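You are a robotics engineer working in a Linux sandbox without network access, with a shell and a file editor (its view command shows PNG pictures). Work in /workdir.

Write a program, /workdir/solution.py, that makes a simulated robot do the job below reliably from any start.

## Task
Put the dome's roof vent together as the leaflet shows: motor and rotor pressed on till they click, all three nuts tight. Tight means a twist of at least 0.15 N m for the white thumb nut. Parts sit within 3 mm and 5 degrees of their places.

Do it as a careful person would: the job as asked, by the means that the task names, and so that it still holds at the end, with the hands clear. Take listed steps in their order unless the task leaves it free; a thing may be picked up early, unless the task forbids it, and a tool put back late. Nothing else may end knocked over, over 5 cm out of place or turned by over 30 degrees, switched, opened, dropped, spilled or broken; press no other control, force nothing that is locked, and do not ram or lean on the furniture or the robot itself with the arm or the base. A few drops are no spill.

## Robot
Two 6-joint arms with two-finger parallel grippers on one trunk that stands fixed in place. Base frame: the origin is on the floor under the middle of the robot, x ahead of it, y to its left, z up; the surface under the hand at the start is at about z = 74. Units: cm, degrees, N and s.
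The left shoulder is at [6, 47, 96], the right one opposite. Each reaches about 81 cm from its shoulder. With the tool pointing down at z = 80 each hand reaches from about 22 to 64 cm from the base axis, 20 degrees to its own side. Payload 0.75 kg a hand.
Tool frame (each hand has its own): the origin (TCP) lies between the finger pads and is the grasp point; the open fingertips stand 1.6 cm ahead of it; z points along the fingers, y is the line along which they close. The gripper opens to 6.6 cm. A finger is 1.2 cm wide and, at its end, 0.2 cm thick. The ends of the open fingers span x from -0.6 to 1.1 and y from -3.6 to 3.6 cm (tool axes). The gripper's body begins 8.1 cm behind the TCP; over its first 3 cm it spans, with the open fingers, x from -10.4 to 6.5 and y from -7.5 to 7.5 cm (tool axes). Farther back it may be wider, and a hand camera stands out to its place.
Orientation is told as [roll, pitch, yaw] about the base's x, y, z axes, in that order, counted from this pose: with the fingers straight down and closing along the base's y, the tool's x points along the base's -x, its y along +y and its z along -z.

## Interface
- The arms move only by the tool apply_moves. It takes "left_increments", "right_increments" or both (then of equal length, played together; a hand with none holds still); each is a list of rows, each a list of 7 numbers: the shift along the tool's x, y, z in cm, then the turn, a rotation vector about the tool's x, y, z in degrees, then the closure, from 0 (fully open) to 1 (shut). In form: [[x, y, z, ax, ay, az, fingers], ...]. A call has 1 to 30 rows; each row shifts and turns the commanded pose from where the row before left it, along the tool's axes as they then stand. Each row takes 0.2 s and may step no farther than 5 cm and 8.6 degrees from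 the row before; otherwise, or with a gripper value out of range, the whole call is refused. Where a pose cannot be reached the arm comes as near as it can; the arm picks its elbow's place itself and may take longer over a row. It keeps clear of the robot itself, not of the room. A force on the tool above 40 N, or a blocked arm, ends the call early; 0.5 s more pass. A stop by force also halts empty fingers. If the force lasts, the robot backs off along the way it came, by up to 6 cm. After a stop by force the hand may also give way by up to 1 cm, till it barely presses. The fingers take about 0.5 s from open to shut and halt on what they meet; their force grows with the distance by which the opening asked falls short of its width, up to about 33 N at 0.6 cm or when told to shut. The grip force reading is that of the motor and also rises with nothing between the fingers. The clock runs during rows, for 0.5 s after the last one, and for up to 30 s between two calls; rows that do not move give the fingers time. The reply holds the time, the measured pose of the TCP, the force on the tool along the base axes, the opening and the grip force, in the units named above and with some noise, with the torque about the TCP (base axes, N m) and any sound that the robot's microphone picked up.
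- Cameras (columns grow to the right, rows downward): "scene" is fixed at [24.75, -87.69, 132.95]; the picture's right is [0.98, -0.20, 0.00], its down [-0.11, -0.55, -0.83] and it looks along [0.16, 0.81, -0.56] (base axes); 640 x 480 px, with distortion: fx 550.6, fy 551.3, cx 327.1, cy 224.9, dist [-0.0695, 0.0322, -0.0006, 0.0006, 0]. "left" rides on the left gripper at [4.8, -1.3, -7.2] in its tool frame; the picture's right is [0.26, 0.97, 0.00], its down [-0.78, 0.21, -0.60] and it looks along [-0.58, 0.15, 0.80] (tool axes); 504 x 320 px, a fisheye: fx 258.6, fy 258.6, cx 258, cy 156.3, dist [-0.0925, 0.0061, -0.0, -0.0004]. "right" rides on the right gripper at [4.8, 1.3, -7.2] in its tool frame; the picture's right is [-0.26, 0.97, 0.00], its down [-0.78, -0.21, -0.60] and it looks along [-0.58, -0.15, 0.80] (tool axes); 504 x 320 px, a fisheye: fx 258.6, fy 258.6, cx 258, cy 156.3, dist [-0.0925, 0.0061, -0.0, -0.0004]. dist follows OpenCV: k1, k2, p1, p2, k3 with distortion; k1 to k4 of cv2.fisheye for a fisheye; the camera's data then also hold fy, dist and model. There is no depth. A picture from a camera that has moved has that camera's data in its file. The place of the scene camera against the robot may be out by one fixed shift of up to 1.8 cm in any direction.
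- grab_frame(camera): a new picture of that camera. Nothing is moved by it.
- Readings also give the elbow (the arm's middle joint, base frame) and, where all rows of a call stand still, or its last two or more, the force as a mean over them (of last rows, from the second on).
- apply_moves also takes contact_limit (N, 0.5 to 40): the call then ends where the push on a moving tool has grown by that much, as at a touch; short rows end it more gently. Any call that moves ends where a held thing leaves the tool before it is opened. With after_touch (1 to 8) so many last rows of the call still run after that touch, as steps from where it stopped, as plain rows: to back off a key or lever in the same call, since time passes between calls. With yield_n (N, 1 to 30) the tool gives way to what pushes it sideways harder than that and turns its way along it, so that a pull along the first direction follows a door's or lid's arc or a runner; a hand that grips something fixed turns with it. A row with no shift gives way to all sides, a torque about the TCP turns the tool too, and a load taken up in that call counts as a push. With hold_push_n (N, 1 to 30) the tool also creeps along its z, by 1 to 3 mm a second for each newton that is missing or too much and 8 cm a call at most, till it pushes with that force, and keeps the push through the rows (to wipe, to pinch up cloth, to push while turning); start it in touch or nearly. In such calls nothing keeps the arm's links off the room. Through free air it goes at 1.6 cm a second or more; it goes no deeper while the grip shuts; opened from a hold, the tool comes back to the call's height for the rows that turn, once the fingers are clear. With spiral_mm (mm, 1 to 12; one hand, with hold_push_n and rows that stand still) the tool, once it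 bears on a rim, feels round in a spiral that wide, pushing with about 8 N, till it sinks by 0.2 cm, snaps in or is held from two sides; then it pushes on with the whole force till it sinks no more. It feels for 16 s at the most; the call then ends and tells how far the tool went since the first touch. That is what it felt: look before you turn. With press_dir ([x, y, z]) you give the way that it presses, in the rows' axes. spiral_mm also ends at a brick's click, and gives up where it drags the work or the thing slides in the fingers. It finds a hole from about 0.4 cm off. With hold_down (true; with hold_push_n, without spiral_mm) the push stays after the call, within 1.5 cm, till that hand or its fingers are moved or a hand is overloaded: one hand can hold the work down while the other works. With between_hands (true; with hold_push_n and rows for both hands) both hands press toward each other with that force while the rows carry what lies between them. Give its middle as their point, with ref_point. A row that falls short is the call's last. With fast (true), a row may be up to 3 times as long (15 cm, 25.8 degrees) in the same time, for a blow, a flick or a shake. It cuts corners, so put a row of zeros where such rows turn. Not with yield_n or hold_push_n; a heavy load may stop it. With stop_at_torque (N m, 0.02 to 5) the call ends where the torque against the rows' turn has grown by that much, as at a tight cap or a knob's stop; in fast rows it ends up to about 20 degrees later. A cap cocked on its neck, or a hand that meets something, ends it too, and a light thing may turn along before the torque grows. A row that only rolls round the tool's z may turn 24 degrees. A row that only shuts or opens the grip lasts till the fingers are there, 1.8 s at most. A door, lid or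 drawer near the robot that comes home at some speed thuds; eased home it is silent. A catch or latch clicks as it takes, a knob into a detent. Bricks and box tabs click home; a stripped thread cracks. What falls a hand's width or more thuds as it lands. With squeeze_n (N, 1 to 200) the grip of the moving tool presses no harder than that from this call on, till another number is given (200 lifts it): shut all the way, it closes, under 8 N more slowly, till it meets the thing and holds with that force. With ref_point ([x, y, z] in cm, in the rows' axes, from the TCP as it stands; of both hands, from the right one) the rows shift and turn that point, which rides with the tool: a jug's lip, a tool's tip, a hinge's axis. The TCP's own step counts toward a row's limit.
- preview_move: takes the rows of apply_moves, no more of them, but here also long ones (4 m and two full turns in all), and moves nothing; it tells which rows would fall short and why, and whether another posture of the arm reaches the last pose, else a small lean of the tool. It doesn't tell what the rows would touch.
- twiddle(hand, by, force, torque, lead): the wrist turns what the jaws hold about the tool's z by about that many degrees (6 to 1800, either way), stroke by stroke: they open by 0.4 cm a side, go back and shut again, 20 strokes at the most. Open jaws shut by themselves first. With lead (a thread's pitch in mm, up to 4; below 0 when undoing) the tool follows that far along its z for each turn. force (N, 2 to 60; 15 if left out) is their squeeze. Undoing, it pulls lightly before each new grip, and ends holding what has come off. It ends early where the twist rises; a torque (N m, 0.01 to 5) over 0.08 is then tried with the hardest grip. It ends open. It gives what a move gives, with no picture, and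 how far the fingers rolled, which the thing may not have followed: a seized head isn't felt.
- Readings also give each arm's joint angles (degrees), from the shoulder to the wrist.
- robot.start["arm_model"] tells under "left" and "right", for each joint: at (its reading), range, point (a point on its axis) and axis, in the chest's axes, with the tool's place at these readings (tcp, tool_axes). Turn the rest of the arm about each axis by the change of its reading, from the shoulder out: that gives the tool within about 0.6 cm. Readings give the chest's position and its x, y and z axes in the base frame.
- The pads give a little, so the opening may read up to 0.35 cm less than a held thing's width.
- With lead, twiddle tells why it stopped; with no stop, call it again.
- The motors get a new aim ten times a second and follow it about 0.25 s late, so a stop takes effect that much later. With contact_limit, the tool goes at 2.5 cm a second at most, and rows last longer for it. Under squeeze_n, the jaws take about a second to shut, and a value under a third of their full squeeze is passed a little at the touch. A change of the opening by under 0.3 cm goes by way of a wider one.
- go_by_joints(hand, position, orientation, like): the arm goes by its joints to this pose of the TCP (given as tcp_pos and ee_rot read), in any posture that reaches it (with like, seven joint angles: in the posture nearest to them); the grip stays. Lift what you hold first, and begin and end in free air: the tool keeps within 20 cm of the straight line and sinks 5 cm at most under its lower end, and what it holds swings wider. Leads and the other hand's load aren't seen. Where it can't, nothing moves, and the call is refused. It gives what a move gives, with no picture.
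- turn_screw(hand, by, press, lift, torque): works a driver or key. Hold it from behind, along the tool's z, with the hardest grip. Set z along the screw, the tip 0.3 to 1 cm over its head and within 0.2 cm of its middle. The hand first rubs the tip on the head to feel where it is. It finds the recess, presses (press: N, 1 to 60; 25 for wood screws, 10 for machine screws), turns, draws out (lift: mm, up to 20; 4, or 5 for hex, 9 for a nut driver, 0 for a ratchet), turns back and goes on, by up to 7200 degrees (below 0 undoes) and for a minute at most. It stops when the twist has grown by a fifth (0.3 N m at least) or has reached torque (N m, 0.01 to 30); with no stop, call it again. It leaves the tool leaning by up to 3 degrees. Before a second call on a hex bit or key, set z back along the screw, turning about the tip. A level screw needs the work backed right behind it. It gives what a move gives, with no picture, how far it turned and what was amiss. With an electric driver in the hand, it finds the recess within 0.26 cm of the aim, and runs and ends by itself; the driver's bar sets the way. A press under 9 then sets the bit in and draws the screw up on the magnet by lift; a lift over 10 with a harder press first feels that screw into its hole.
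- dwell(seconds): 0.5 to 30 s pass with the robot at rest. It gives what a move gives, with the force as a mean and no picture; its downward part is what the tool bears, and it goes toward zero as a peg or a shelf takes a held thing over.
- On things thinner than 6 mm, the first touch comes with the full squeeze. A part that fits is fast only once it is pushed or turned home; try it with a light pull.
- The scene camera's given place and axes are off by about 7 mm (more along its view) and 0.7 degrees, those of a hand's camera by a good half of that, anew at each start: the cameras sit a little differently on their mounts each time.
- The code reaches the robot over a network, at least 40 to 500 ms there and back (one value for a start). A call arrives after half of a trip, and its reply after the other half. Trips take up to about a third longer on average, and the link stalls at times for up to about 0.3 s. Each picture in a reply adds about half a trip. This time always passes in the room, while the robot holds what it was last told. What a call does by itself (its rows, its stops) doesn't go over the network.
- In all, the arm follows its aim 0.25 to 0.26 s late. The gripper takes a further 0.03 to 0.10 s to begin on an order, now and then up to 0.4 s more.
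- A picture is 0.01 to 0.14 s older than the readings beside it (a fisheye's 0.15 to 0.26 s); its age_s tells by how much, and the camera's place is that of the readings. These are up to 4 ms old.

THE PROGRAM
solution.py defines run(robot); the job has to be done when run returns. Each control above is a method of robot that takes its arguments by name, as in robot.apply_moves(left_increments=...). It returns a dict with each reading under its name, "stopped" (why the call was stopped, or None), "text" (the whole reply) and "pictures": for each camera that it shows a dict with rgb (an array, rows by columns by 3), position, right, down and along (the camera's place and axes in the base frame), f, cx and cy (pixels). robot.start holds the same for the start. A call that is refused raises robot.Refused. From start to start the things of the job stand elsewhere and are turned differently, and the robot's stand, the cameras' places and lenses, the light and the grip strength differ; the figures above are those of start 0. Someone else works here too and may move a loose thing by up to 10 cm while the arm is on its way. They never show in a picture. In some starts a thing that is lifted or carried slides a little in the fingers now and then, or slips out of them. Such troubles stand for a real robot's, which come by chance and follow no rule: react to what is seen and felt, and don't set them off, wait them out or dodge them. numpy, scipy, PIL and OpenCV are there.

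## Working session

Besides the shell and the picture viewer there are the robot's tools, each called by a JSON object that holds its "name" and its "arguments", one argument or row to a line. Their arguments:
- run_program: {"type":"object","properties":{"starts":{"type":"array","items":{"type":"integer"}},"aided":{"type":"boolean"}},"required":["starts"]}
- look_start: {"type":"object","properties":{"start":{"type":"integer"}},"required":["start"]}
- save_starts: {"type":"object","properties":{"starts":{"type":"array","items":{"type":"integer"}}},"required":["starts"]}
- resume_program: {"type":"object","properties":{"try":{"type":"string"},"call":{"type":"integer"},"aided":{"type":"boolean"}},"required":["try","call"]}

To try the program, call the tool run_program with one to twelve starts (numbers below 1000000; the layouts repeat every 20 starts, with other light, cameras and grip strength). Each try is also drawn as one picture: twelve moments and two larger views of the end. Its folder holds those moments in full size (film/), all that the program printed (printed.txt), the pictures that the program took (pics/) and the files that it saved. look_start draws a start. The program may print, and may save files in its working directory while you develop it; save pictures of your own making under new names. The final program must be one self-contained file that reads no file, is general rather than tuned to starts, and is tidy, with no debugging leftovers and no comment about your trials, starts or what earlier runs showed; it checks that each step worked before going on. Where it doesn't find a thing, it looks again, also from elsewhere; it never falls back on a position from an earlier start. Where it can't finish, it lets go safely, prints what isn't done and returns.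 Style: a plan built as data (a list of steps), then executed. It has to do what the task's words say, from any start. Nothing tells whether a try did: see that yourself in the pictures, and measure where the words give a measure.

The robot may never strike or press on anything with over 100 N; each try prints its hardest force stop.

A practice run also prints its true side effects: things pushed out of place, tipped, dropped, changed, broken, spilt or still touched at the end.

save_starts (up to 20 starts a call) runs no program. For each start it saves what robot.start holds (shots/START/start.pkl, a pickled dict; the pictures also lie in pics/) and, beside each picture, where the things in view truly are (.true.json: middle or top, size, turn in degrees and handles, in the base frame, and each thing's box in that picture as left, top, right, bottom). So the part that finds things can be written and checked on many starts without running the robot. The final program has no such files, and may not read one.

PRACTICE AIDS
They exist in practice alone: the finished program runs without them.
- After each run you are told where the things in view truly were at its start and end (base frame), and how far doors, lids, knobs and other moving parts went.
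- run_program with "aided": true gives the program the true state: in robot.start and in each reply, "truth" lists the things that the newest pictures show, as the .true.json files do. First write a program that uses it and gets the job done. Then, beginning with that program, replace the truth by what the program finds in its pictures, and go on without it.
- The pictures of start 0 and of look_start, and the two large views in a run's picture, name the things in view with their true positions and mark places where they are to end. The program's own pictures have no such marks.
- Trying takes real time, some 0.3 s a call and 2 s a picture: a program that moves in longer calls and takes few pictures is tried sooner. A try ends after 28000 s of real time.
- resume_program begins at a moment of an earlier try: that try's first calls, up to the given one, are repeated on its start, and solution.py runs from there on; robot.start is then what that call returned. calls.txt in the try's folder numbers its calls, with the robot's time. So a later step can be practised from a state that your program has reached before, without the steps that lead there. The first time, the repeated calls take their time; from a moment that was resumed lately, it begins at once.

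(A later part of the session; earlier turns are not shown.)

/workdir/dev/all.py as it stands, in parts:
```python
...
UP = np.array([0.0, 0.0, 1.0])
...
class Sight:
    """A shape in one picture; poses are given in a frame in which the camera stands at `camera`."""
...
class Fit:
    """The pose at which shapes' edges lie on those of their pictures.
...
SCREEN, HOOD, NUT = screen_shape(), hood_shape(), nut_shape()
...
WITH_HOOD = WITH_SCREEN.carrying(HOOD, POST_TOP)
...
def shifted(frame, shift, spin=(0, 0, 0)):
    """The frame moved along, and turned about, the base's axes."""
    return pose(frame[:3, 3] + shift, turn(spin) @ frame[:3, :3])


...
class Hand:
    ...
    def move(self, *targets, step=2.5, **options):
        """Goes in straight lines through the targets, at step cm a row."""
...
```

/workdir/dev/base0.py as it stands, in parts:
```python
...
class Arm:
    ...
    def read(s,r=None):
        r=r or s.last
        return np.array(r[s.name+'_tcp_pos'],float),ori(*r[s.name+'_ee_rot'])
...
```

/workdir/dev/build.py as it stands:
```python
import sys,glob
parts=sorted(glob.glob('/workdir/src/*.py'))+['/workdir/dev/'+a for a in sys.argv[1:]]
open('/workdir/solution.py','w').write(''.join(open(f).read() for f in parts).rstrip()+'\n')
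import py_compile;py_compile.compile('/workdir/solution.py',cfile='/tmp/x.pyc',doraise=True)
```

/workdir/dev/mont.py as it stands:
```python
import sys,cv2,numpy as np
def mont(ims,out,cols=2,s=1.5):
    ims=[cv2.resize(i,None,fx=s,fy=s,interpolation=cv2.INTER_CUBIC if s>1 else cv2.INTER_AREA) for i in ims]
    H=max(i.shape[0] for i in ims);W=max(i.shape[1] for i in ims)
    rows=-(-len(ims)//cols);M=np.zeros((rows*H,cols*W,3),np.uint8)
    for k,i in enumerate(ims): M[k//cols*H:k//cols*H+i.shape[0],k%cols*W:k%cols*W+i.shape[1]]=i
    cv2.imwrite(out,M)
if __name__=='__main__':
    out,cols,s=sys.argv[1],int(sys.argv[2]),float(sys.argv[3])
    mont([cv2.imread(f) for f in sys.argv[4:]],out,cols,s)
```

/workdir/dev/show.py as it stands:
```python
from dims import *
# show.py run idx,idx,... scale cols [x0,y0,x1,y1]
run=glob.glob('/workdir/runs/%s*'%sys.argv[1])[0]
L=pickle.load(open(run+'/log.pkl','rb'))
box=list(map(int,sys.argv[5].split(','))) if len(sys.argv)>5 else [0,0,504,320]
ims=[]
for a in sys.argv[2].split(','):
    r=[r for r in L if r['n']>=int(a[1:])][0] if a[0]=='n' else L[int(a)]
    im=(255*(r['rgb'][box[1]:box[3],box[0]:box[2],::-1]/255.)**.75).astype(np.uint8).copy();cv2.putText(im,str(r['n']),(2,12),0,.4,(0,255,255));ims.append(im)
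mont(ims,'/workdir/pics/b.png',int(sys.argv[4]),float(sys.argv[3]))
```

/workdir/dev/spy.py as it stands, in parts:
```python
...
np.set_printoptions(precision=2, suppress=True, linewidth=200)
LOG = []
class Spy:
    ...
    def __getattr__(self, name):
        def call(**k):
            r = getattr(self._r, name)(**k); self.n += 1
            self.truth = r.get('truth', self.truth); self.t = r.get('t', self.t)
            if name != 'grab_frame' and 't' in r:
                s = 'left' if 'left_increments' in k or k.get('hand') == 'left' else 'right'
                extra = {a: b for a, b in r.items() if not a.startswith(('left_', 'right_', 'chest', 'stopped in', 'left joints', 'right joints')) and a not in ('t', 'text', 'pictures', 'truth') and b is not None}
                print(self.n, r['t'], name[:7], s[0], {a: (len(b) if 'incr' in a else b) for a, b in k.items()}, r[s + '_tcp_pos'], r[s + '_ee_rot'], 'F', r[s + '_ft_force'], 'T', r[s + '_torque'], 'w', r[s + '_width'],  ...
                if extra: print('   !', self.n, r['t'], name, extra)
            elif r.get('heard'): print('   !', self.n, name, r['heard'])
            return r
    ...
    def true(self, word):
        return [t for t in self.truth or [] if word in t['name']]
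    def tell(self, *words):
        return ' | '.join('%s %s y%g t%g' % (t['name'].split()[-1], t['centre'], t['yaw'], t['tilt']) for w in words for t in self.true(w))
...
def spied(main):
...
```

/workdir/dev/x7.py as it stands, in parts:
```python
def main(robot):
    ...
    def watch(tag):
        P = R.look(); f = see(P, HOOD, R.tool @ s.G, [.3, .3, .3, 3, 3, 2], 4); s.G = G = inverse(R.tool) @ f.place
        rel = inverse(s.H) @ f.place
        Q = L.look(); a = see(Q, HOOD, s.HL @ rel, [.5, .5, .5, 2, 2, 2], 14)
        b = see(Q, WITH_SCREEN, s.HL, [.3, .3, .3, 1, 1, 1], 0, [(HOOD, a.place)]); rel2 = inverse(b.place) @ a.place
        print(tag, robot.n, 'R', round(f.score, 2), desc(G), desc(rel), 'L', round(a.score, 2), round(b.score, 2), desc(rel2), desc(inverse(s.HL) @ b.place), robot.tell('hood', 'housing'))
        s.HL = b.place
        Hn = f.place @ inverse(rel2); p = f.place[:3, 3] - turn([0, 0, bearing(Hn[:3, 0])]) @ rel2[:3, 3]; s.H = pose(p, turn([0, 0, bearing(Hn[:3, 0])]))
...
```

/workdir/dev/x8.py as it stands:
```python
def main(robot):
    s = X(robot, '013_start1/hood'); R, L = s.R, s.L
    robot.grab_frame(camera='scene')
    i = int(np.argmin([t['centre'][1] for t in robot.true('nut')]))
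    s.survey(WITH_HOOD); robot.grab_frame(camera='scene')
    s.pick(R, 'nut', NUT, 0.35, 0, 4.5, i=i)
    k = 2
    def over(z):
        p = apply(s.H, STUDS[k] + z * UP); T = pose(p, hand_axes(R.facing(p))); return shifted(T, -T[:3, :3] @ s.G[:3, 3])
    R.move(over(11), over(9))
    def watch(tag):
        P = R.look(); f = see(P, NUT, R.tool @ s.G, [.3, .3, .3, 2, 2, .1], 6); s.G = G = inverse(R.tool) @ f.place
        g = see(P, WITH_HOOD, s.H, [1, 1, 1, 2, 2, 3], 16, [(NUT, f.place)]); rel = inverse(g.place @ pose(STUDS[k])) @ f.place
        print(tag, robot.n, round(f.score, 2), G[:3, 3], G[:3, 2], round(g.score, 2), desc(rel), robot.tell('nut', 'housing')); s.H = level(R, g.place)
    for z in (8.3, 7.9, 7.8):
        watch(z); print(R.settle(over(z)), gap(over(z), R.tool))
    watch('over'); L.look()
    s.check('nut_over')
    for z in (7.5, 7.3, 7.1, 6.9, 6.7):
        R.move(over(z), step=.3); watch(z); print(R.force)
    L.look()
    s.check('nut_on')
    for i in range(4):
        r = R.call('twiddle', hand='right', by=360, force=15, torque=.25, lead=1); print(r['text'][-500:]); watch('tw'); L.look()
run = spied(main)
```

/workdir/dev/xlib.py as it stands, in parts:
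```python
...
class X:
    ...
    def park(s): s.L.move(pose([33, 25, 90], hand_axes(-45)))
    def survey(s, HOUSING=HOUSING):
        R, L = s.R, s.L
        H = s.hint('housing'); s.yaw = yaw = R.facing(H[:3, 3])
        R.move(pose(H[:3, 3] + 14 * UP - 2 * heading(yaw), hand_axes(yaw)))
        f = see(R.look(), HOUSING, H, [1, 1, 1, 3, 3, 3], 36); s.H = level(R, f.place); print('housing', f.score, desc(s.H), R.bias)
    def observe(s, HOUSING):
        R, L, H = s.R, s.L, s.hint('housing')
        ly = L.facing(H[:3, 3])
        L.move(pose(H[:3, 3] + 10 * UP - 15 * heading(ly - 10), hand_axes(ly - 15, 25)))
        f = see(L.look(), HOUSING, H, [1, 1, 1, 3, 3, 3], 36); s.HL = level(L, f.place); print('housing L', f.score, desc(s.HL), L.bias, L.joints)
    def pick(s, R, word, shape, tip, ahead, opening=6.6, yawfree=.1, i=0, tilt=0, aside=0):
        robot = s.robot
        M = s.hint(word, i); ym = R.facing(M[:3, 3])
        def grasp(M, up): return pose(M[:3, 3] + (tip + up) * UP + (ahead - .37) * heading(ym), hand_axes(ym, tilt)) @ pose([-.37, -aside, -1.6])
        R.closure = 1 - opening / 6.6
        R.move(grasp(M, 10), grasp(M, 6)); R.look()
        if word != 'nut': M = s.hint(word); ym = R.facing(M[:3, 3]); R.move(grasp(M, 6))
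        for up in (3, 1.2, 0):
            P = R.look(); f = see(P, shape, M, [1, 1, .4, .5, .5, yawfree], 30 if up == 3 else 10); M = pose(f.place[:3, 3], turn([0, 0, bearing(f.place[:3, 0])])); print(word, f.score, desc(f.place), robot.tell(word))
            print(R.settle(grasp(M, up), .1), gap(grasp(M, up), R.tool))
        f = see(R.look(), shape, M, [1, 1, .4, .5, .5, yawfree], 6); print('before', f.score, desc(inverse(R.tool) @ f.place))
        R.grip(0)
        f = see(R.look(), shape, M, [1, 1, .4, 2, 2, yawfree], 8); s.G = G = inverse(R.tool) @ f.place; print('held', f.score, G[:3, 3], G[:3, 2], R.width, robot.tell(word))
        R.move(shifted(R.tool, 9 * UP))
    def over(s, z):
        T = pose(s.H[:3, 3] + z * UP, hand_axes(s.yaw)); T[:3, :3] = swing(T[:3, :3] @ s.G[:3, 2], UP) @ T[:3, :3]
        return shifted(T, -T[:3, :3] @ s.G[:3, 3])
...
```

{"name": "resume_program", "arguments": {
  "try": "runs/013_start1",
  "call": 232,
  "aided": true
}}

```text
start 1: the program ran to its end; ended at 306 s after 73 calls; force stops 1, the hardest at 43 N; side effects: none; picture: runs/014_start1/film.png
truly, at the start (base frame, cm): vent housing middle [48.2, -14.2, 77.8], turned -90.0 degrees; insect screen middle [49.8, -37.2, 75.4], turned -58.0 degrees; solar hood middle [50.7, 5.8, 75.0], turned -90.0 degrees; fan motor middle [30.2, -18.9, 75.7], turned -105.0 degrees; fan rotor middle [34.1, -29.2, 75.0], turned -83.0 degrees; white thumb nut middle [27.8, -2.6, 74.8], turned -61.0 degrees; white thumb nut middle [28.6, -9.8, 74.8], turned -63.0 degrees; white thumb nut middle [36.7, -2.0, 74.8], turned -111.0 degrees; brass post middle [35.7, -59.2, 79.8], turned -90.0 degrees; brass post middle [40.7, -59.2, 79.8], turned -90.0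 degrees; green mosaic pane middle [54.7, -52.9, 79.4], turned 0.0 degrees; yellow mosaic pane middle [54.7, -56.5, 79.4], turned 0.0 degrees; brass post middle [35.7, -64.2, 79.8], turned -90.0 degrees; brass post middle [40.7, -64.2, 79.8], turned -90.0 degrees; purple mosaic pane middle [54.7, -60.1, 79.4], turned 0.0 degrees; post holder middle [38.2, -64.2, 74.9], turned -90.0 degrees
truly, at the end (base frame, cm): vent housing middle [48.5, -13.3, 77.8], turned -88.0 degrees; insect screen middle [48.5, -13.2, 78.8], turned -31.0 degrees; solar hood middle [50.6, 5.8, 75.0], turned -92.0 degrees; fan motor middle [48.5, -13.3, 76.5], turned -121.0 degrees; fan rotor middle [48.4, -13.2, 78.3], turned -78.0 degrees; white thumb nut middle [27.8, -2.6, 74.8], turned -61.0 degrees; white thumb nut middle [29.4, -10.5, 74.8], turned -61.0 degrees; white thumb nut middle [36.7, -2.0, 74.8], turned -111.0 degrees; vent leaflet middle [72.0, -31.2, 87.3], turned -90.0 degrees; green mosaic pane middle [54.7, -52.9, 79.4], turned 0.0 degrees; yellow mosaic pane middle [54.7, -56.5, 79.4], turned 0.0 degrees; brass post middle [40.7, -59.2, 79.8], turned -90.0 degrees; brass post middle [35.7, -59.2, 79.8], turned -90.0 degrees; purple mosaic pane middle [54.7, -60.1, 79.4], turned 0.0 degrees; pane holder middle [54.7, -61.7, 74.9], turned -90.0 degrees; purple mosaic pane middle [54.7, -63.7, 79.4], turned 0.0 degrees
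stopped: the jaws are shut, and hold nothing
tw 304 0.24 [0.72 2.07 3.97] [-0.04  0.02 -1.  ] 0.35 [-1.09  1.68  6.22] [-4.47  2.    3.37] nut [27.8, -2.6, 74.8] y-61 t0 | nut [29.4, -10.5, 74.8] y-61 t0 | nut [36.7, -2.0, 74.8] y-111 t0 | housing [48.5, -13.3, 77.8] y-88 t0
```

```bash
cd /workdir && cat runs/014_start1/out.txt | cut -c1-330; cd dev; python3 show.py 014_start1 3,6,10,11,16,17,-4,-2,-1 1.2 3
```

```text
housing 0.22506582414132753 [ 48.7  -13.27  73.99] [0.14 0.5  1.29] [ 0.   -0.13 -0.21 -1.2  -0.87  0.19]
   ! 241 241.4 apply_moves {'stopped': 'stopped in row 9 (right hand): the arm was blocked (hand on the other arm); the commanded pose is now the measured one', 'stops so far': 1}
nut 0.955393768776106 [29.83 -9.11 74.03] [ 0.04 -0.03 27.  ] nut [27.8, -2.6, 74.8] y-61 t0 | nut [28.6, -9.8, 74.8] y-63 t0 | nut [36.7, -2.0, 74.8] y-111 t0
   ! 244 244.3 apply_moves {'stops so far': 1}
   ! 245 246.7 apply_moves {'stopped': 'stopped in row 6 (right hand): the arm was blocked (hand on the other arm); the commanded pose is now the measured one', 'stops so far': 2}
   ! 246 248.5 apply_moves {'stopped': 'stopped in row 4 (right hand): the arm was blocked (hand on the other arm); the commanded pose is now the measured one', 'stops so far': 3}
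   ! 247 250.3 apply_moves {'stopped': 'stopped in row 4 (right hand): the arm was blocked (hand on the other arm); the commanded pose is now the measured one', 'stops so far': 4}
   ! 248 252.1 apply_moves {'stopped': 'stopped in row 4 (right hand): the arm was blocked (hand on the other arm); the commanded pose is now the measured one', 'stops so far': 5}
False [-3.47  1.99 -1.26 -0.26  1.18 13.18]
nut 0.8714947243638171 [29.33 -9.52 74.08] [ 0.09 -0.01 27.  ] nut [27.8, -2.6, 74.8] y-61 t0 | nut [28.6, -9.8, 74.8] y-63 t0 | nut [36.7, -2.0, 74.8] y-111 t0
   ! 250 254.2 apply_moves {'stopped': 'stopped in row 4 (right hand): the arm was blocked (hand on the other arm); the commanded pose is now the measured one', 'stops so far': 6}
   ! 251 255.7 apply_moves {'stops so far': 6}
   ! 252 257.8 apply_moves {'stopped': 'stopped in row 5 (right hand): the arm was blocked (hand on the other arm); the commanded pose is now the measured one', 'stops so far': 7}
   ! 253 259.3 apply_moves {'stops so far': 7}
   ! 254 260.6 apply_moves {'stops so far': 7}
False [-2.32  1.13 -0.71 -0.39  0.84 10.72]
nut 0.8563444758410064 [29.29 -9.72 74.01] [ 0.08 -0.02 27.  ] nut [27.8, -2.6, 74.8] y-61 t0 | nut [28.6, -9.8, 74.8] y-63 t0 | nut [36.7, -2.0, 74.8] y-111 t0
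   ! 256 262.5 apply_moves {'stopped': 'stopped in row 3 (right hand): the arm was blocked (hand on the other arm); the commanded pose is now the measured one', 'stops so far': 8}
   ! 257 263.9 apply_moves {'stops so far': 8}
   ! 258 265.2 apply_moves {'stops so far': 8}
   ! 259 266.5 apply_moves {'stops so far': 8}
   ! 260 268.2 apply_moves {'stopped': 'stopped in row 3 (right hand): the force on the tool passed its limit at 43 N (the readings are from after the stop) (hand on the other arm); the commanded pose is now the measured one', 'stops so far': '9, the hardest at 43 N'}
False [-2.19  0.41 -1.39 -1.82  0.89  8.99]
before 0.8468281317597648 [1.25 2.04 3.25] [  35.09 -174.62   -1.14]
   ! 262 269.9 apply_moves {'stops so far': '9, the hardest at 43 N'}
held 0.18458817034071087 [1.23 1.22 3.66] [-0.04 -0.   -1.  ] 0.0 nut [27.8, -2.6, 74.8] y-61 t0 | nut [29.4, -10.5, 74.9] y-61 t1 | nut [36.7, -2.0, 74.8] y-111 t0
   ! 264 271.8 apply_moves {'stopped': 'stopped in row 4 (right hand): the arm was blocked (hand on the other arm); the commanded pose is now the measured one', 'stops so far': '10, the hardest at 43 N'}
   ! 265 274.5 apply_moves {'stops so far': '10, the hardest at 43 N'}
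8.3 266 0.22 [1.12 1.42 3.7 ] [-0.04  0.   -1.  ] 0.42 [-2.55  1.65  7.72] [-0.42  3.81 16.65] nut [27.8, -2.6, 74.8] y-61 t0 | nut [29.4, -10.5, 74.8] y-61 t0 | nut [36.7, -2.0, 74.8] y-111 t0 | housing [48.5, -13.3, 77.8] y-88 t0
   ! 267 276.0 apply_moves {'stops so far': '10, the hardest at 43 N'}
   ! 268 276.9 apply_moves {'stops so far': '10, the hardest at 43 N'}
   ! 269 277.7 apply_moves {'stops so far': '10, the hardest at 43 N'}
   ! 270 278.6 apply_moves {'stops so far': '10, the hardest at 43 N'}
   ! 271 279.5 apply_moves {'stops so far': '10, the hardest at 43 N'}
False [ 0.04 -0.12 -0.1  -0.13  0.47  0.1 ]
7.9 272 0.22 [1.08 1.57 3.75] [-0.04  0.01 -1.  ] 0.33 [-0.16  0.3   8.59] [-2.1   2.92 12.38] nut [27.8, -2.6, 74.8] y-61 t0 | nut [29.4, -10.5, 74.8] y-61 t0 | nut [36.7, -2.0, 74.8] y-111 t0 | housing [48.5, -13.3, 77.8] y-88 t0
   ! 273 280.7 apply_moves {'stops so far': '10, the hardest at 43 N'}
   ! 274 281.5 apply_moves {'stops so far': '10, the hardest at 43 N'}
   ! 275 282.4 apply_moves {'stops so far': '10, the hardest at 43 N'}
   ! 276 283.3 apply_moves {'stops so far': '10, the hardest at 43 N'}
   ! 277 284.1 apply_moves {'stops so far': '10, the hardest at 43 N'}
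False [ 0.77 -1.13  0.01 -0.07 -0.11 -2.1 ]
7.8 278 0.29 [0.8  1.67 3.68] [-0.04  0.01 -1.  ] 0.4 [-0.39  1.09  8.05] [-1.49  3.18 16.57] nut [27.8, -2.6, 74.8] y-61 t0 | nut [29.4, -10.5, 74.8] y-61 t0 | nut [36.7, -2.0, 74.8] y-111 t0 | housing [48.5, -13.3, 77.8] y-88 t0
   ! 279 285.3 apply_moves {'stops so far': '10, the hardest at 43 N'}
   ! 280 286.1 apply_moves {'stops so far': '10, the hardest at 43 N'}
True [ 0.04 -0.02 -0.13 -0.19  0.15 -0.01]
over 281 0.25 [0.52 1.91 3.49] [-0.05  0.01 -1.  ] 0.38 [-0.2   0.66  8.11] [-2.65  3.54 13.11] nut [27.8, -2.6, 74.8] y-61 t0 | nut [29.4, -10.5, 74.8] y-61 t0 | nut [36.7, -2.0, 74.8] y-111 t0 | housing [48.5, -13.3, 77.8] y-88 t0
CHECK nut_over 282
   ! 283 288.1 apply_moves {'stops so far': '10, the hardest at 43 N'}
7.5 284 0.22 [0.65 1.74 3.71] [-0.05  0.01 -1.  ] 0.37 [-0.22 -0.18  7.44] [-2.88  3.56 11.11] nut [27.8, -2.6, 74.8] y-61 t0 | nut [29.4, -10.5, 74.8] y-61 t0 | nut [36.7, -2.0, 74.8] y-111 t0 | housing [48.5, -13.3, 77.8] y-88 t0
[ 8.   6.4 -1.7]
   ! 285 289.5 apply_moves {'stops so far': '10, the hardest at 43 N'}
7.3 286 0.3 [0.68 1.76 3.94] [-0.05  0.01 -1.  ] 0.4 [-0.69  1.    6.52] [-3.89  3.25 11.81] nut [27.8, -2.6, 74.8] y-61 t0 | nut [29.4, -10.5, 74.8] y-61 t0 | nut [36.7, -2.0, 74.8] y-111 t0 | housing [48.5, -13.3, 77.8] y-88 t0
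[1.8 0.6 2.8]
   ! 287 291.4 apply_moves {'stops so far': '10, the hardest at 43 N'}
7.1 288 0.24 [0.85 1.84 4.11] [-0.05  0.02 -1.  ] 0.4 [-0.34  0.06  7.12] [-3.54  2.07  8.14] nut [27.8, -2.6, 74.8] y-61 t0 | nut [29.4, -10.5, 74.8] y-61 t0 | nut [36.7, -2.0, 74.8] y-111 t0 | housing [48.5, -13.3, 77.8] y-88 t0
[ 8.9  5.6 -2.1]
   ! 289 292.8 apply_moves {'stops so far': '10, the hardest at 43 N'}
6.9 290 0.21 [0.81 1.53 4.05] [-0.04  0.02 -1.  ] 0.4 [ 0.19 -0.34  6.97] [-2.47  2.08  5.69] nut [27.8, -2.6, 74.8] y-61 t0 | nut [29.4, -10.5, 74.8] y-61 t0 | nut [36.7, -2.0, 74.8] y-111 t0 | housing [48.5, -13.3, 77.8] y-88 t0
[-6.3 -3.4  0.7]
   ! 291 294.2 apply_moves {'stops so far': '10, the hardest at 43 N'}
6.7 292 0.28 [0.73 1.74 4.05] [-0.04  0.02 -1.  ] 0.37 [-0.55  1.14  6.35] [-3.59  1.82  5.49] nut [27.8, -2.6, 74.8] y-61 t0 | nut [29.4, -10.5, 74.8] y-61 t0 | nut [36.7, -2.0, 74.8] y-111 t0 | housing [48.5, -13.3, 77.8] y-88 t0
[1.3 0.1 2.6]
CHECK nut_on 293
   ! 294 296.9 twiddle {'stopped': 'the jaws are shut, and hold nothing', 'stops so far': '10, the hardest at 43 N', 'fingers rolled': 0.0, 'strokes': 0}
.04, 83.84]
right_ee_rot: [1.1, -1.4, 34.0]
right_ft_force: [0.2, -0.6, 2.3]
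right_mean force: [0.1, -0.09, 2.48]
right_torque: [-0.11, 0.07, 0.01]
right_width: 0.0
right_gripper_force: 24.9
right_joint angles: [32.9, 34.3, 0.0, 82.7, 1.2, 61.7, -1.7]
right_elbow: [24.32, -35.1, 117.4]
chest position: [-0.0, 0.01, 96.02]
chest axes: [[1.0, 0.0, 0.0], [0.0, 1.0, 0.0], [0.0, 0.0, 1.0]]
stops so far: 10, the hardest at 43 N
fingers rolled: 0.0
strokes: 0
stopped: the jaws are shut, and hold nothing
tw 295 0.25 [0.83 2.06 4.02] [-0.04  0.03 -1.  ] 0.36 [-0.94  1.42  6.26] [-3.44  1.83  4.71] nut [27.8, -2.6, 74.8] y-61 t0 | nut [29.4, -10.5, 74.8] y-61 t0 | nut [36.7, -2.0, 74.8] y-111 t0 | housing [48.5, -13.3, 77.8] y-88 t0
   ! 297 299.6 twiddle {'stopped': 'the jaws are shut, and hold nothing', 'stops so far': '10, the hardest at 43 N', 'fingers rolled': 0.0, 'strokes': 0}
, 83.78]
right_ee_rot: [1.1, -1.3, 34.0]
right_ft_force: [-0.6, -0.1, 1.9]
right_mean force: [-0.49, -0.31, 2.25]
right_torque: [-0.09, 0.05, 0.02]
right_width: 0.0
right_gripper_force: 24.7
right_joint angles: [32.9, 34.4, 0.0, 82.7, 1.2, 61.7, -1.7]
right_elbow: [24.32, -35.1, 117.4]
chest position: [-0.0, 0.01, 96.02]
chest axes: [[1.0, 0.0, 0.0], [0.0, 1.0, 0.0], [0.0, 0.0, 1.0]]
stops so far: 10, the hardest at 43 N
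fingers rolled: 0.0
strokes: 0
stopped: the jaws are shut, and hold nothing
tw 298 0.27 [0.68 1.9  4.06] [-0.05  0.03 -1.  ] 0.37 [-0.77  1.33  6.19] [-3.52  2.17  4.96] nut [27.8, -2.6, 74.8] y-61 t0 | nut [29.4, -10.5, 74.8] y-61 t0 | nut [36.7, -2.0, 74.8] y-111 t0 | housing [48.5, -13.3, 77.8] y-88 t0
   ! 300 302.2 twiddle {'stopped': 'the jaws are shut, and hold nothing', 'stops so far': '10, the hardest at 43 N', 'fingers rolled': 0.0, 'strokes': 0}
05, 83.72]
right_ee_rot: [1.1, -1.2, 34.0]
right_ft_force: [-0.9, -0.8, 1.4]
right_mean force: [-0.67, -0.65, 2.0]
right_torque: [-0.07, 0.05, 0.0]
right_width: 0.0
right_gripper_force: 25.4
right_joint angles: [33.0, 34.4, 0.0, 82.8, 1.2, 61.7, -1.7]
right_elbow: [24.32, -35.1, 117.4]
chest position: [-0.0, 0.01, 96.02]
chest axes: [[1.0, 0.0, 0.0], [0.0, 1.0, 0.0], [0.0, 0.0, 1.0]]
stops so far: 10, the hardest at 43 N
fingers rolled: 0.0
strokes: 0
stopped: the jaws are shut, and hold nothing
tw 301 0.25 [0.73 2.07 4.03] [-0.05  0.03 -1.  ] 0.35 [-1.    1.65  6.23] [-4.45  2.72  3.5 ] nut [27.8, -2.6, 74.8] y-61 t0 | nut [29.4, -10.5, 74.8] y-61 t0 | nut [36.7, -2.0, 74.8] y-111 t0 | housing [48.5, -13.3, 77.8] y-88 t0
   ! 303 304.9 twiddle {'stopped': 'the jaws are shut, and hold nothing', 'stops so far': '10, the hardest at 43 N', 'fingers rolled': 0.0, 'strokes': 0}
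 83.67]
right_ee_rot: [1.1, -1.2, 34.0]
right_ft_force: [-0.8, -0.5, 2.0]
right_mean force: [-0.96, -0.77, 1.72]
right_torque: [-0.06, 0.03, 0.04]
right_width: 0.0
right_gripper_force: 24.7
right_joint angles: [33.0, 34.5, 0.0, 82.8, 1.2, 61.6, -1.7]
right_elbow: [24.41, -35.11, 117.4]
chest position: [-0.0, 0.01, 96.02]
chest axes: [[1.0, 0.0, 0.0], [0.0, 1.0, 0.0], [0.0, 0.0, 1.0]]
stops so far: 10, the hardest at 43 N
fingers rolled: 0.0
strokes: 0
stopped: the jaws are shut, and hold nothing
tw 304 0.24 [0.72 2.07 3.97] [-0.04  0.02 -1.  ] 0.35 [-1.09  1.68  6.22] [-4.47  2.    3.37] nut [27.8, -2.6, 74.8] y-61 t0 | nut [29.4, -10.5, 74.8] y-61 t0 | nut [36.7, -2.0, 74.8] y-111 t0 | housing [48.5, -13.3, 77.8] y-88 t0
```

View /workdir/pics/b.png

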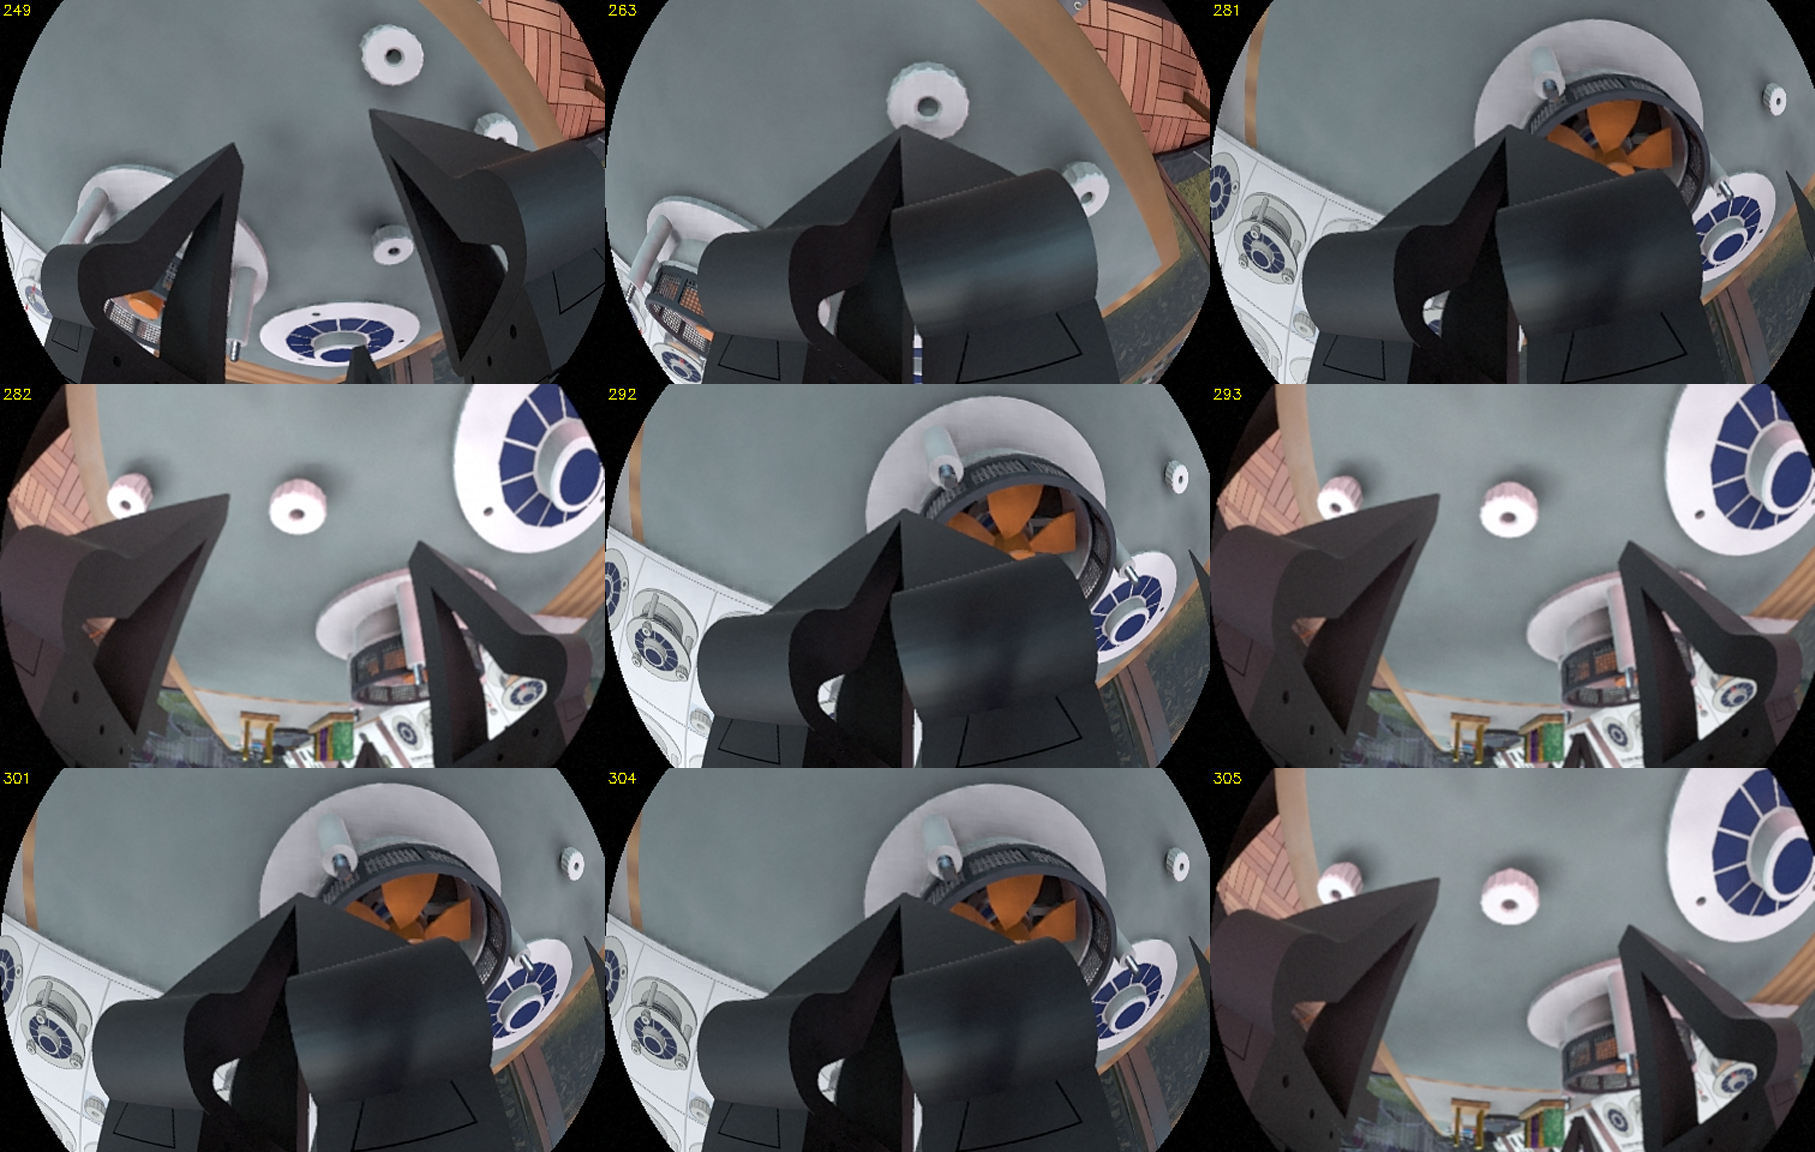

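```bash
cd /workdir && diff <(cut -d' ' -f1,2,4 runs/013_start1/calls.txt) <(head -232 runs/014_start1/calls.txt| cut -d' ' -f1,2,4) | head -20; wc -l runs/013_start1/calls.txt; sed -n 1,16p runs/013_start1/moves.txt | cut -c1-200; ls runs/014_start1/film; python3 - <<'EOF'
import cv2,glob,sys,numpy as np
sys.path.insert(0,'dev')
from mont import mont
fs=sorted(glob.glob('runs/014_start1/film/*'))[:9]
mont([(255*(cv2.imread(f)[60:280,200:480]/255.)**.55).astype(np.uint8) for f in fs],'pics/b.png',3,1.5)
EOF
```

```text
191,232c191,232
< 191 203.9 apply_moves
< 192 206.4 apply_moves
< 193 209.3 apply_moves
< 194 209.4 grab_frame
< 195 209.7 grab_frame
< 196 210.0 grab_frame
< 197 211.0 apply_moves
< 198 212.0 apply_moves
< 199 212.8 apply_moves
< 200 213.8 apply_moves
< 201 214.8 apply_moves
< 202 215.0 grab_frame
< 203 215.3 grab_frame
< 204 216.4 apply_moves
< 205 217.3 apply_moves
< 206 217.5 grab_frame
< 207 217.7 grab_frame
< 208 218.7 apply_moves
< 209 219.8 apply_moves
232 runs/013_start1/calls.txt
175 189.9 apply_m l {'left_increments': 11} [32.9, 23.7, 91.14] [-3.4, -3.3, -43.0] F [6.3, -5.0, -1.8] T [-0.17, -0.11, 0.04] w 6.61 0.1 
176 191.0 apply_m r {'right_increments': 2} [46.5, -14.43, 88.5] [1.6, -0.3, 38.1] F [10.4, 7.9, -0.2] T [-0.14, 0.11, 0.04] w 6.61 0.1 
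178 194.2 apply_m r {'right_increments': 11} [49.87, 5.09, 82.63] [1.2, -33.4, 48.8] F [1.7, 1.6, 1.7] T [-0.19, 0.11, 0.03] w 6.61 0.1 
180 195.3 apply_m r {'right_increments': 1} [49.81, 5.39, 82.41] [0.9, -33.4, 49.0] F [-9.1, -13.0, 0.9] T [0.17, -0.1, 0.0] w 6.61 0.0 
182 196.8 apply_m r {'right_increments': 3} [50.26, 5.3, 79.1] [1.2, -33.2, 48.9] F [-10.7, -9.7, 2.0] T [-0.19, 0.11, 0.02] w 6.61 0.2 
183 197.7 apply_m r {'right_increments': 1} [50.35, 5.39, 79.14] [1.2, -33.6, 48.9] F [6.2, 7.4, -1.6] T [-0.17, 0.14, 0.04] w 6.61 0.1 
185 199.2 apply_m r {'right_increments': 2} [50.45, 5.24, 77.26] [1.1, -33.3, 48.9] F [-7.3, -8.3, 2.7] T [-0.13, 0.18, -0.01] w 6.61 0.0 
187 200.4 apply_m r {'right_increments': 1} [50.57, 5.17, 76.26] [0.9, -33.4, 49.0] F [-9.8, -10.2, 5.4] T [-0.15, 0.16, 0.02] w 6.61 0.0 
189 202.0 apply_m r {'right_increments': 2, 'squeeze_n': 200} [50.69, 5.19, 76.31] [0.9, -33.7, 48.8] F [-3.5, -4.3, 3.9] T [-0.05, 0.37, 0.05] w 5.25 33.2 
191 203.9 apply_m r {'right_increments': 5} [50.56, 5.15, 84.31] [0.9, -32.9, 49.1] F [0.1, 0.3, -4.6] T [0.14, -0.1, -0.04] w 5.25 33.2 
192 206.4 apply_m r {'right_increments': 9} [48.23, -13.69, 86.39] [-1.6, -33.0, 50.3] F [7.9, 5.5, -4.0] T [-0.11, 0.17, 0.08] w 5.22 32.4 
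193 209.3 apply_m l {'left_increments': 11} [41.84, -0.95, 85.51] [-2.9, -28.2, -66.8] F [-6.2, 7.4, -0.5] T [0.16, 0.11, -0.07] w 6.61 0.0 
197 211.0 apply_m r {'right_increments': 1} [48.05, -13.66, 85.21] [-2.1, -33.4, 48.9] F [2.0, 0.5, 0.8] T [-0.08, 0.21, 0.04] w 5.22 32.7 
198 212.0 apply_m r {'right_increments': 1} [48.08, -13.64, 85.43] [-2.2, -33.8, 48.8] F [7.5, 5.2, -4.3] T [-0.08, 0.16, 0.1] w 5.22 32.1 
199 212.8 apply_m r {'right_increments': 1} [48.06, -13.45, 85.58] [-1.1, -34.3, 48.3] F [-5.3, -2.5, -2.4] T [0.04, -0.19, -0.04] w 5.22 32.4 
200 213.8 apply_m r {'right_increments': 1} [48.22, -13.28, 85.42] [-2.2, -34.0, 48.7] F [-5.7, -5.0, -0.2] T [-0.08, 0.19, -0.01] w 5.22 31.8 
00_185s.png
01_195s.png
02_207s.png
03_218s.png
04_230s.png
05_237s.png
06_239s.png
07_252s.png
08_266s.png
09_281s.png
10_297s.png
11_306s.png
```

View /workdir/pics/b.png

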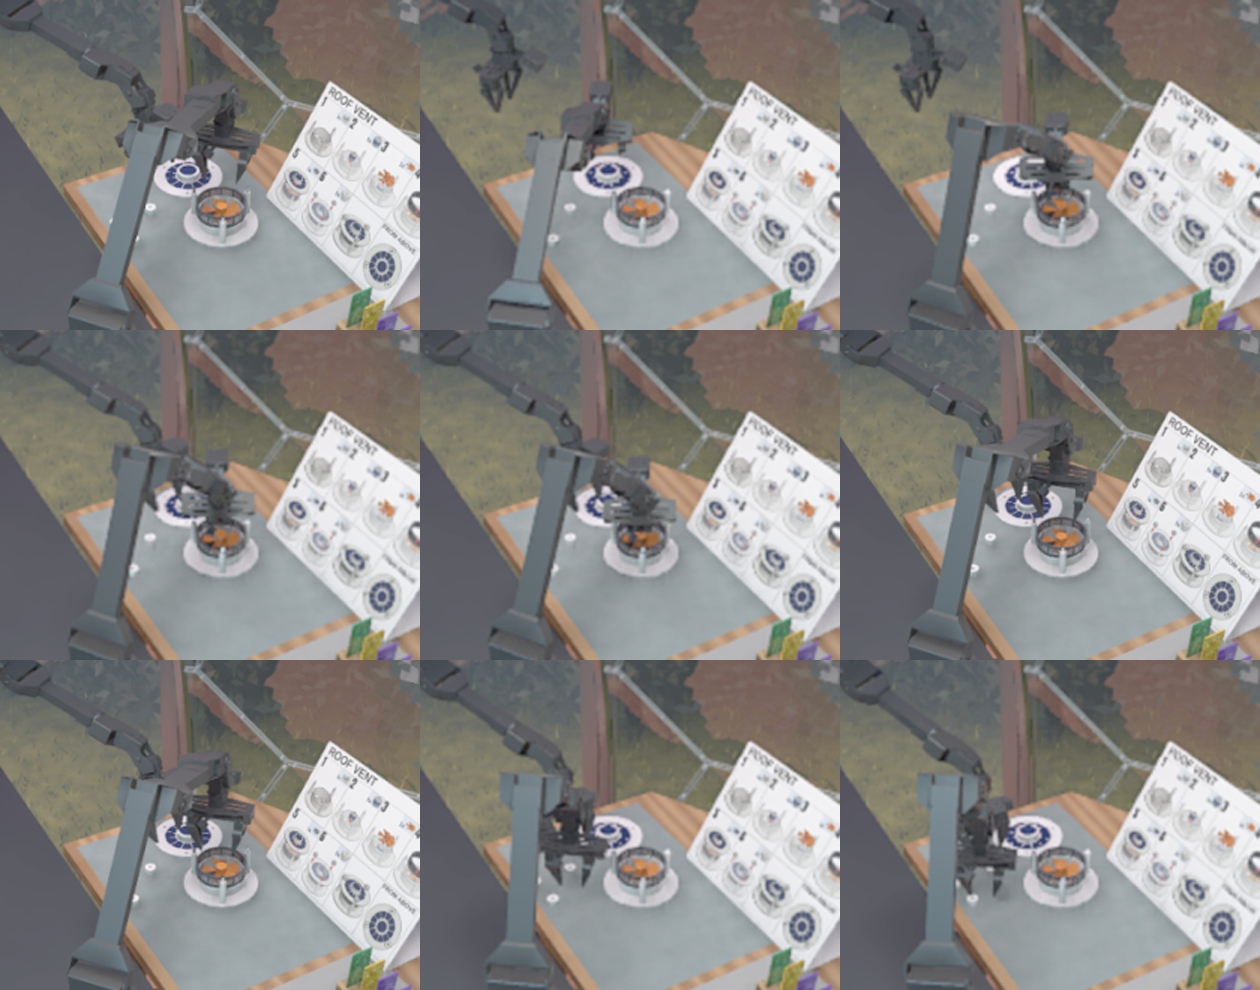

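```bash
cd /workdir && python3 - <<'EOF'
s=open('dev/spy.py').read()
s=s.replace("'stopped in', ","'stopped in', 'stops so far', ")
s=s.replace("            elif r.get('heard')","                if ABORT and any(w in str(extra) for w in ('other arm', 'leant', 'blocked')): raise RuntimeError('abort')\n            elif r.get('heard')").replace("LOG = []","LOG = []; ABORT = True")
open('dev/spy.py','w').write(s)
s=open('dev/xlib.py').read()
s=s.replace("        R.move(shifted(R.tool, 9 * UP))\n","        R.move(shifted(R.tool, 9 * UP))\n        if R.width < .15: print('LOST'); s.pick(R, word, shape, tip, ahead, opening, yawfree, i, tilt, aside)\n")
s=s.replace("[1, 1, .4, .5, .5, yawfree]","[1, 1, .4, 2, 2, yawfree]")
open('dev/xlib.py','w').write(s)
a=open('dev/x7.py').read().replace("run = spied(main)\n","").replace("[.3, .3, .3, 3, 3, 2], 4)","[.3, .3, .3, 3, 3, 2], 10); f = Fit([Sight(P, HOOD)], f.place, [1, 1, 1, 5, 5, 5], (12, 9, 7, 5, 4, 3, 2))")
b=open('dev/x8.py').read().split('\n',2)[2].replace("    s.survey(WITH_HOOD);","    s.park(); s.survey(WITH_HOOD);").replace("    R.move(over(11), over(9))\n","    R.move(over(11), over(9)); s.observe(WITH_HOOD)\n").replace("print(r['text'][-500:]); ","").replace("robot.tell('nut', 'housing')","[(t['centre'], t['yaw'], t['tilt']) for t in robot.true('nut') if t['centre'][2] > 77], robot.tell('housing')")
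open('dev/x9.py','w').write(a+b)
EOF
python3 dev/build.py spy.py xlib.py x9.py
```

```text
(no output)
```

{"name": "resume_program", "arguments": {
  "try": "runs/010_start1",
  "call": 170,
  "aided": true
}}

```text
start 1: the program ran to its end; ended at 356 s after 145 calls; force stops 1, the hardest at 40 N; side effects: wv nut is still touched; picture: runs/015_start1/film.png
truly, at the start (base frame, cm): vent housing middle [48.2, -14.2, 77.8], turned -90.0 degrees; insect screen middle [49.8, -37.2, 75.4], turned -58.0 degrees; solar hood middle [50.7, 5.8, 75.0], turned -90.0 degrees; fan motor middle [30.2, -18.9, 75.7], turned -105.0 degrees; fan rotor middle [34.1, -29.2, 75.0], turned -83.0 degrees; white thumb nut middle [27.8, -2.6, 74.8], turned -61.0 degrees; white thumb nut middle [28.6, -9.8, 74.8], turned -63.0 degrees; white thumb nut middle [36.7, -2.0, 74.8], turned -111.0 degrees; brass post middle [35.7, -59.2, 79.8], turned -90.0 degrees; brass post middle [40.7, -59.2, 79.8], turned -90.0 degrees; green mosaic pane middle [54.7, -52.9, 79.4], turned 0.0 degrees; yellow mosaic pane middle [54.7, -56.5, 79.4], turned 0.0 degrees; brass post middle [35.7, -64.2, 79.8], turned -90.0 degrees; brass post middle [40.7, -64.2, 79.8], turned -90.0 degrees; purple mosaic pane middle [54.7, -60.1, 79.4], turned 0.0 degrees; post holder middle [38.2, -64.2, 74.9], turned -90.0 degrees
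truly, at the end (base frame, cm): vent housing middle [48.5, -13.2, 77.8], turned -89.0 degrees; insect screen middle [48.5, -13.1, 78.8], turned -32.0 degrees; solar hood middle [48.6, -13.2, 81.2], turned -89.0 degrees; white thumb nut middle [27.8, -2.6, 74.8], turned -61.0 degrees; white thumb nut middle [46.9, -19.0, 81.7], turned 101.0 degrees; white thumb nut middle [36.7, -2.0, 74.8], turned -111.0 degrees; vent leaflet middle [72.0, -31.2, 87.3], turned -90.0 degrees; green mosaic pane middle [54.7, -52.9, 79.4], turned 0.0 degrees; yellow mosaic pane middle [54.7, -56.5, 79.4], turned 0.0 degrees; brass post middle [40.7, -59.2, 79.8], turned -90.0 degrees; brass post middle [35.7, -59.2, 79.8], turned -90.0 degrees; purple mosaic pane middle [54.7, -60.1, 79.4], turned 0.0 degrees
   ! 313 355.7 twiddle {'stopped': 'the jaws are shut, and hold nothing', 'fingers rolled': 0.0, 'strokes': 0}
tw 314 0.16 [ 0.19 -0.05  2.01] [ 0.04 -0.03 -1.  ] 0.72 [0.31 0.47 7.71] [ -1.83  -5.43 -44.02] [([46.9, -19.0, 81.7], 101.0, 60)] housing [48.5, -13.2, 77.8] y-89 t0
```

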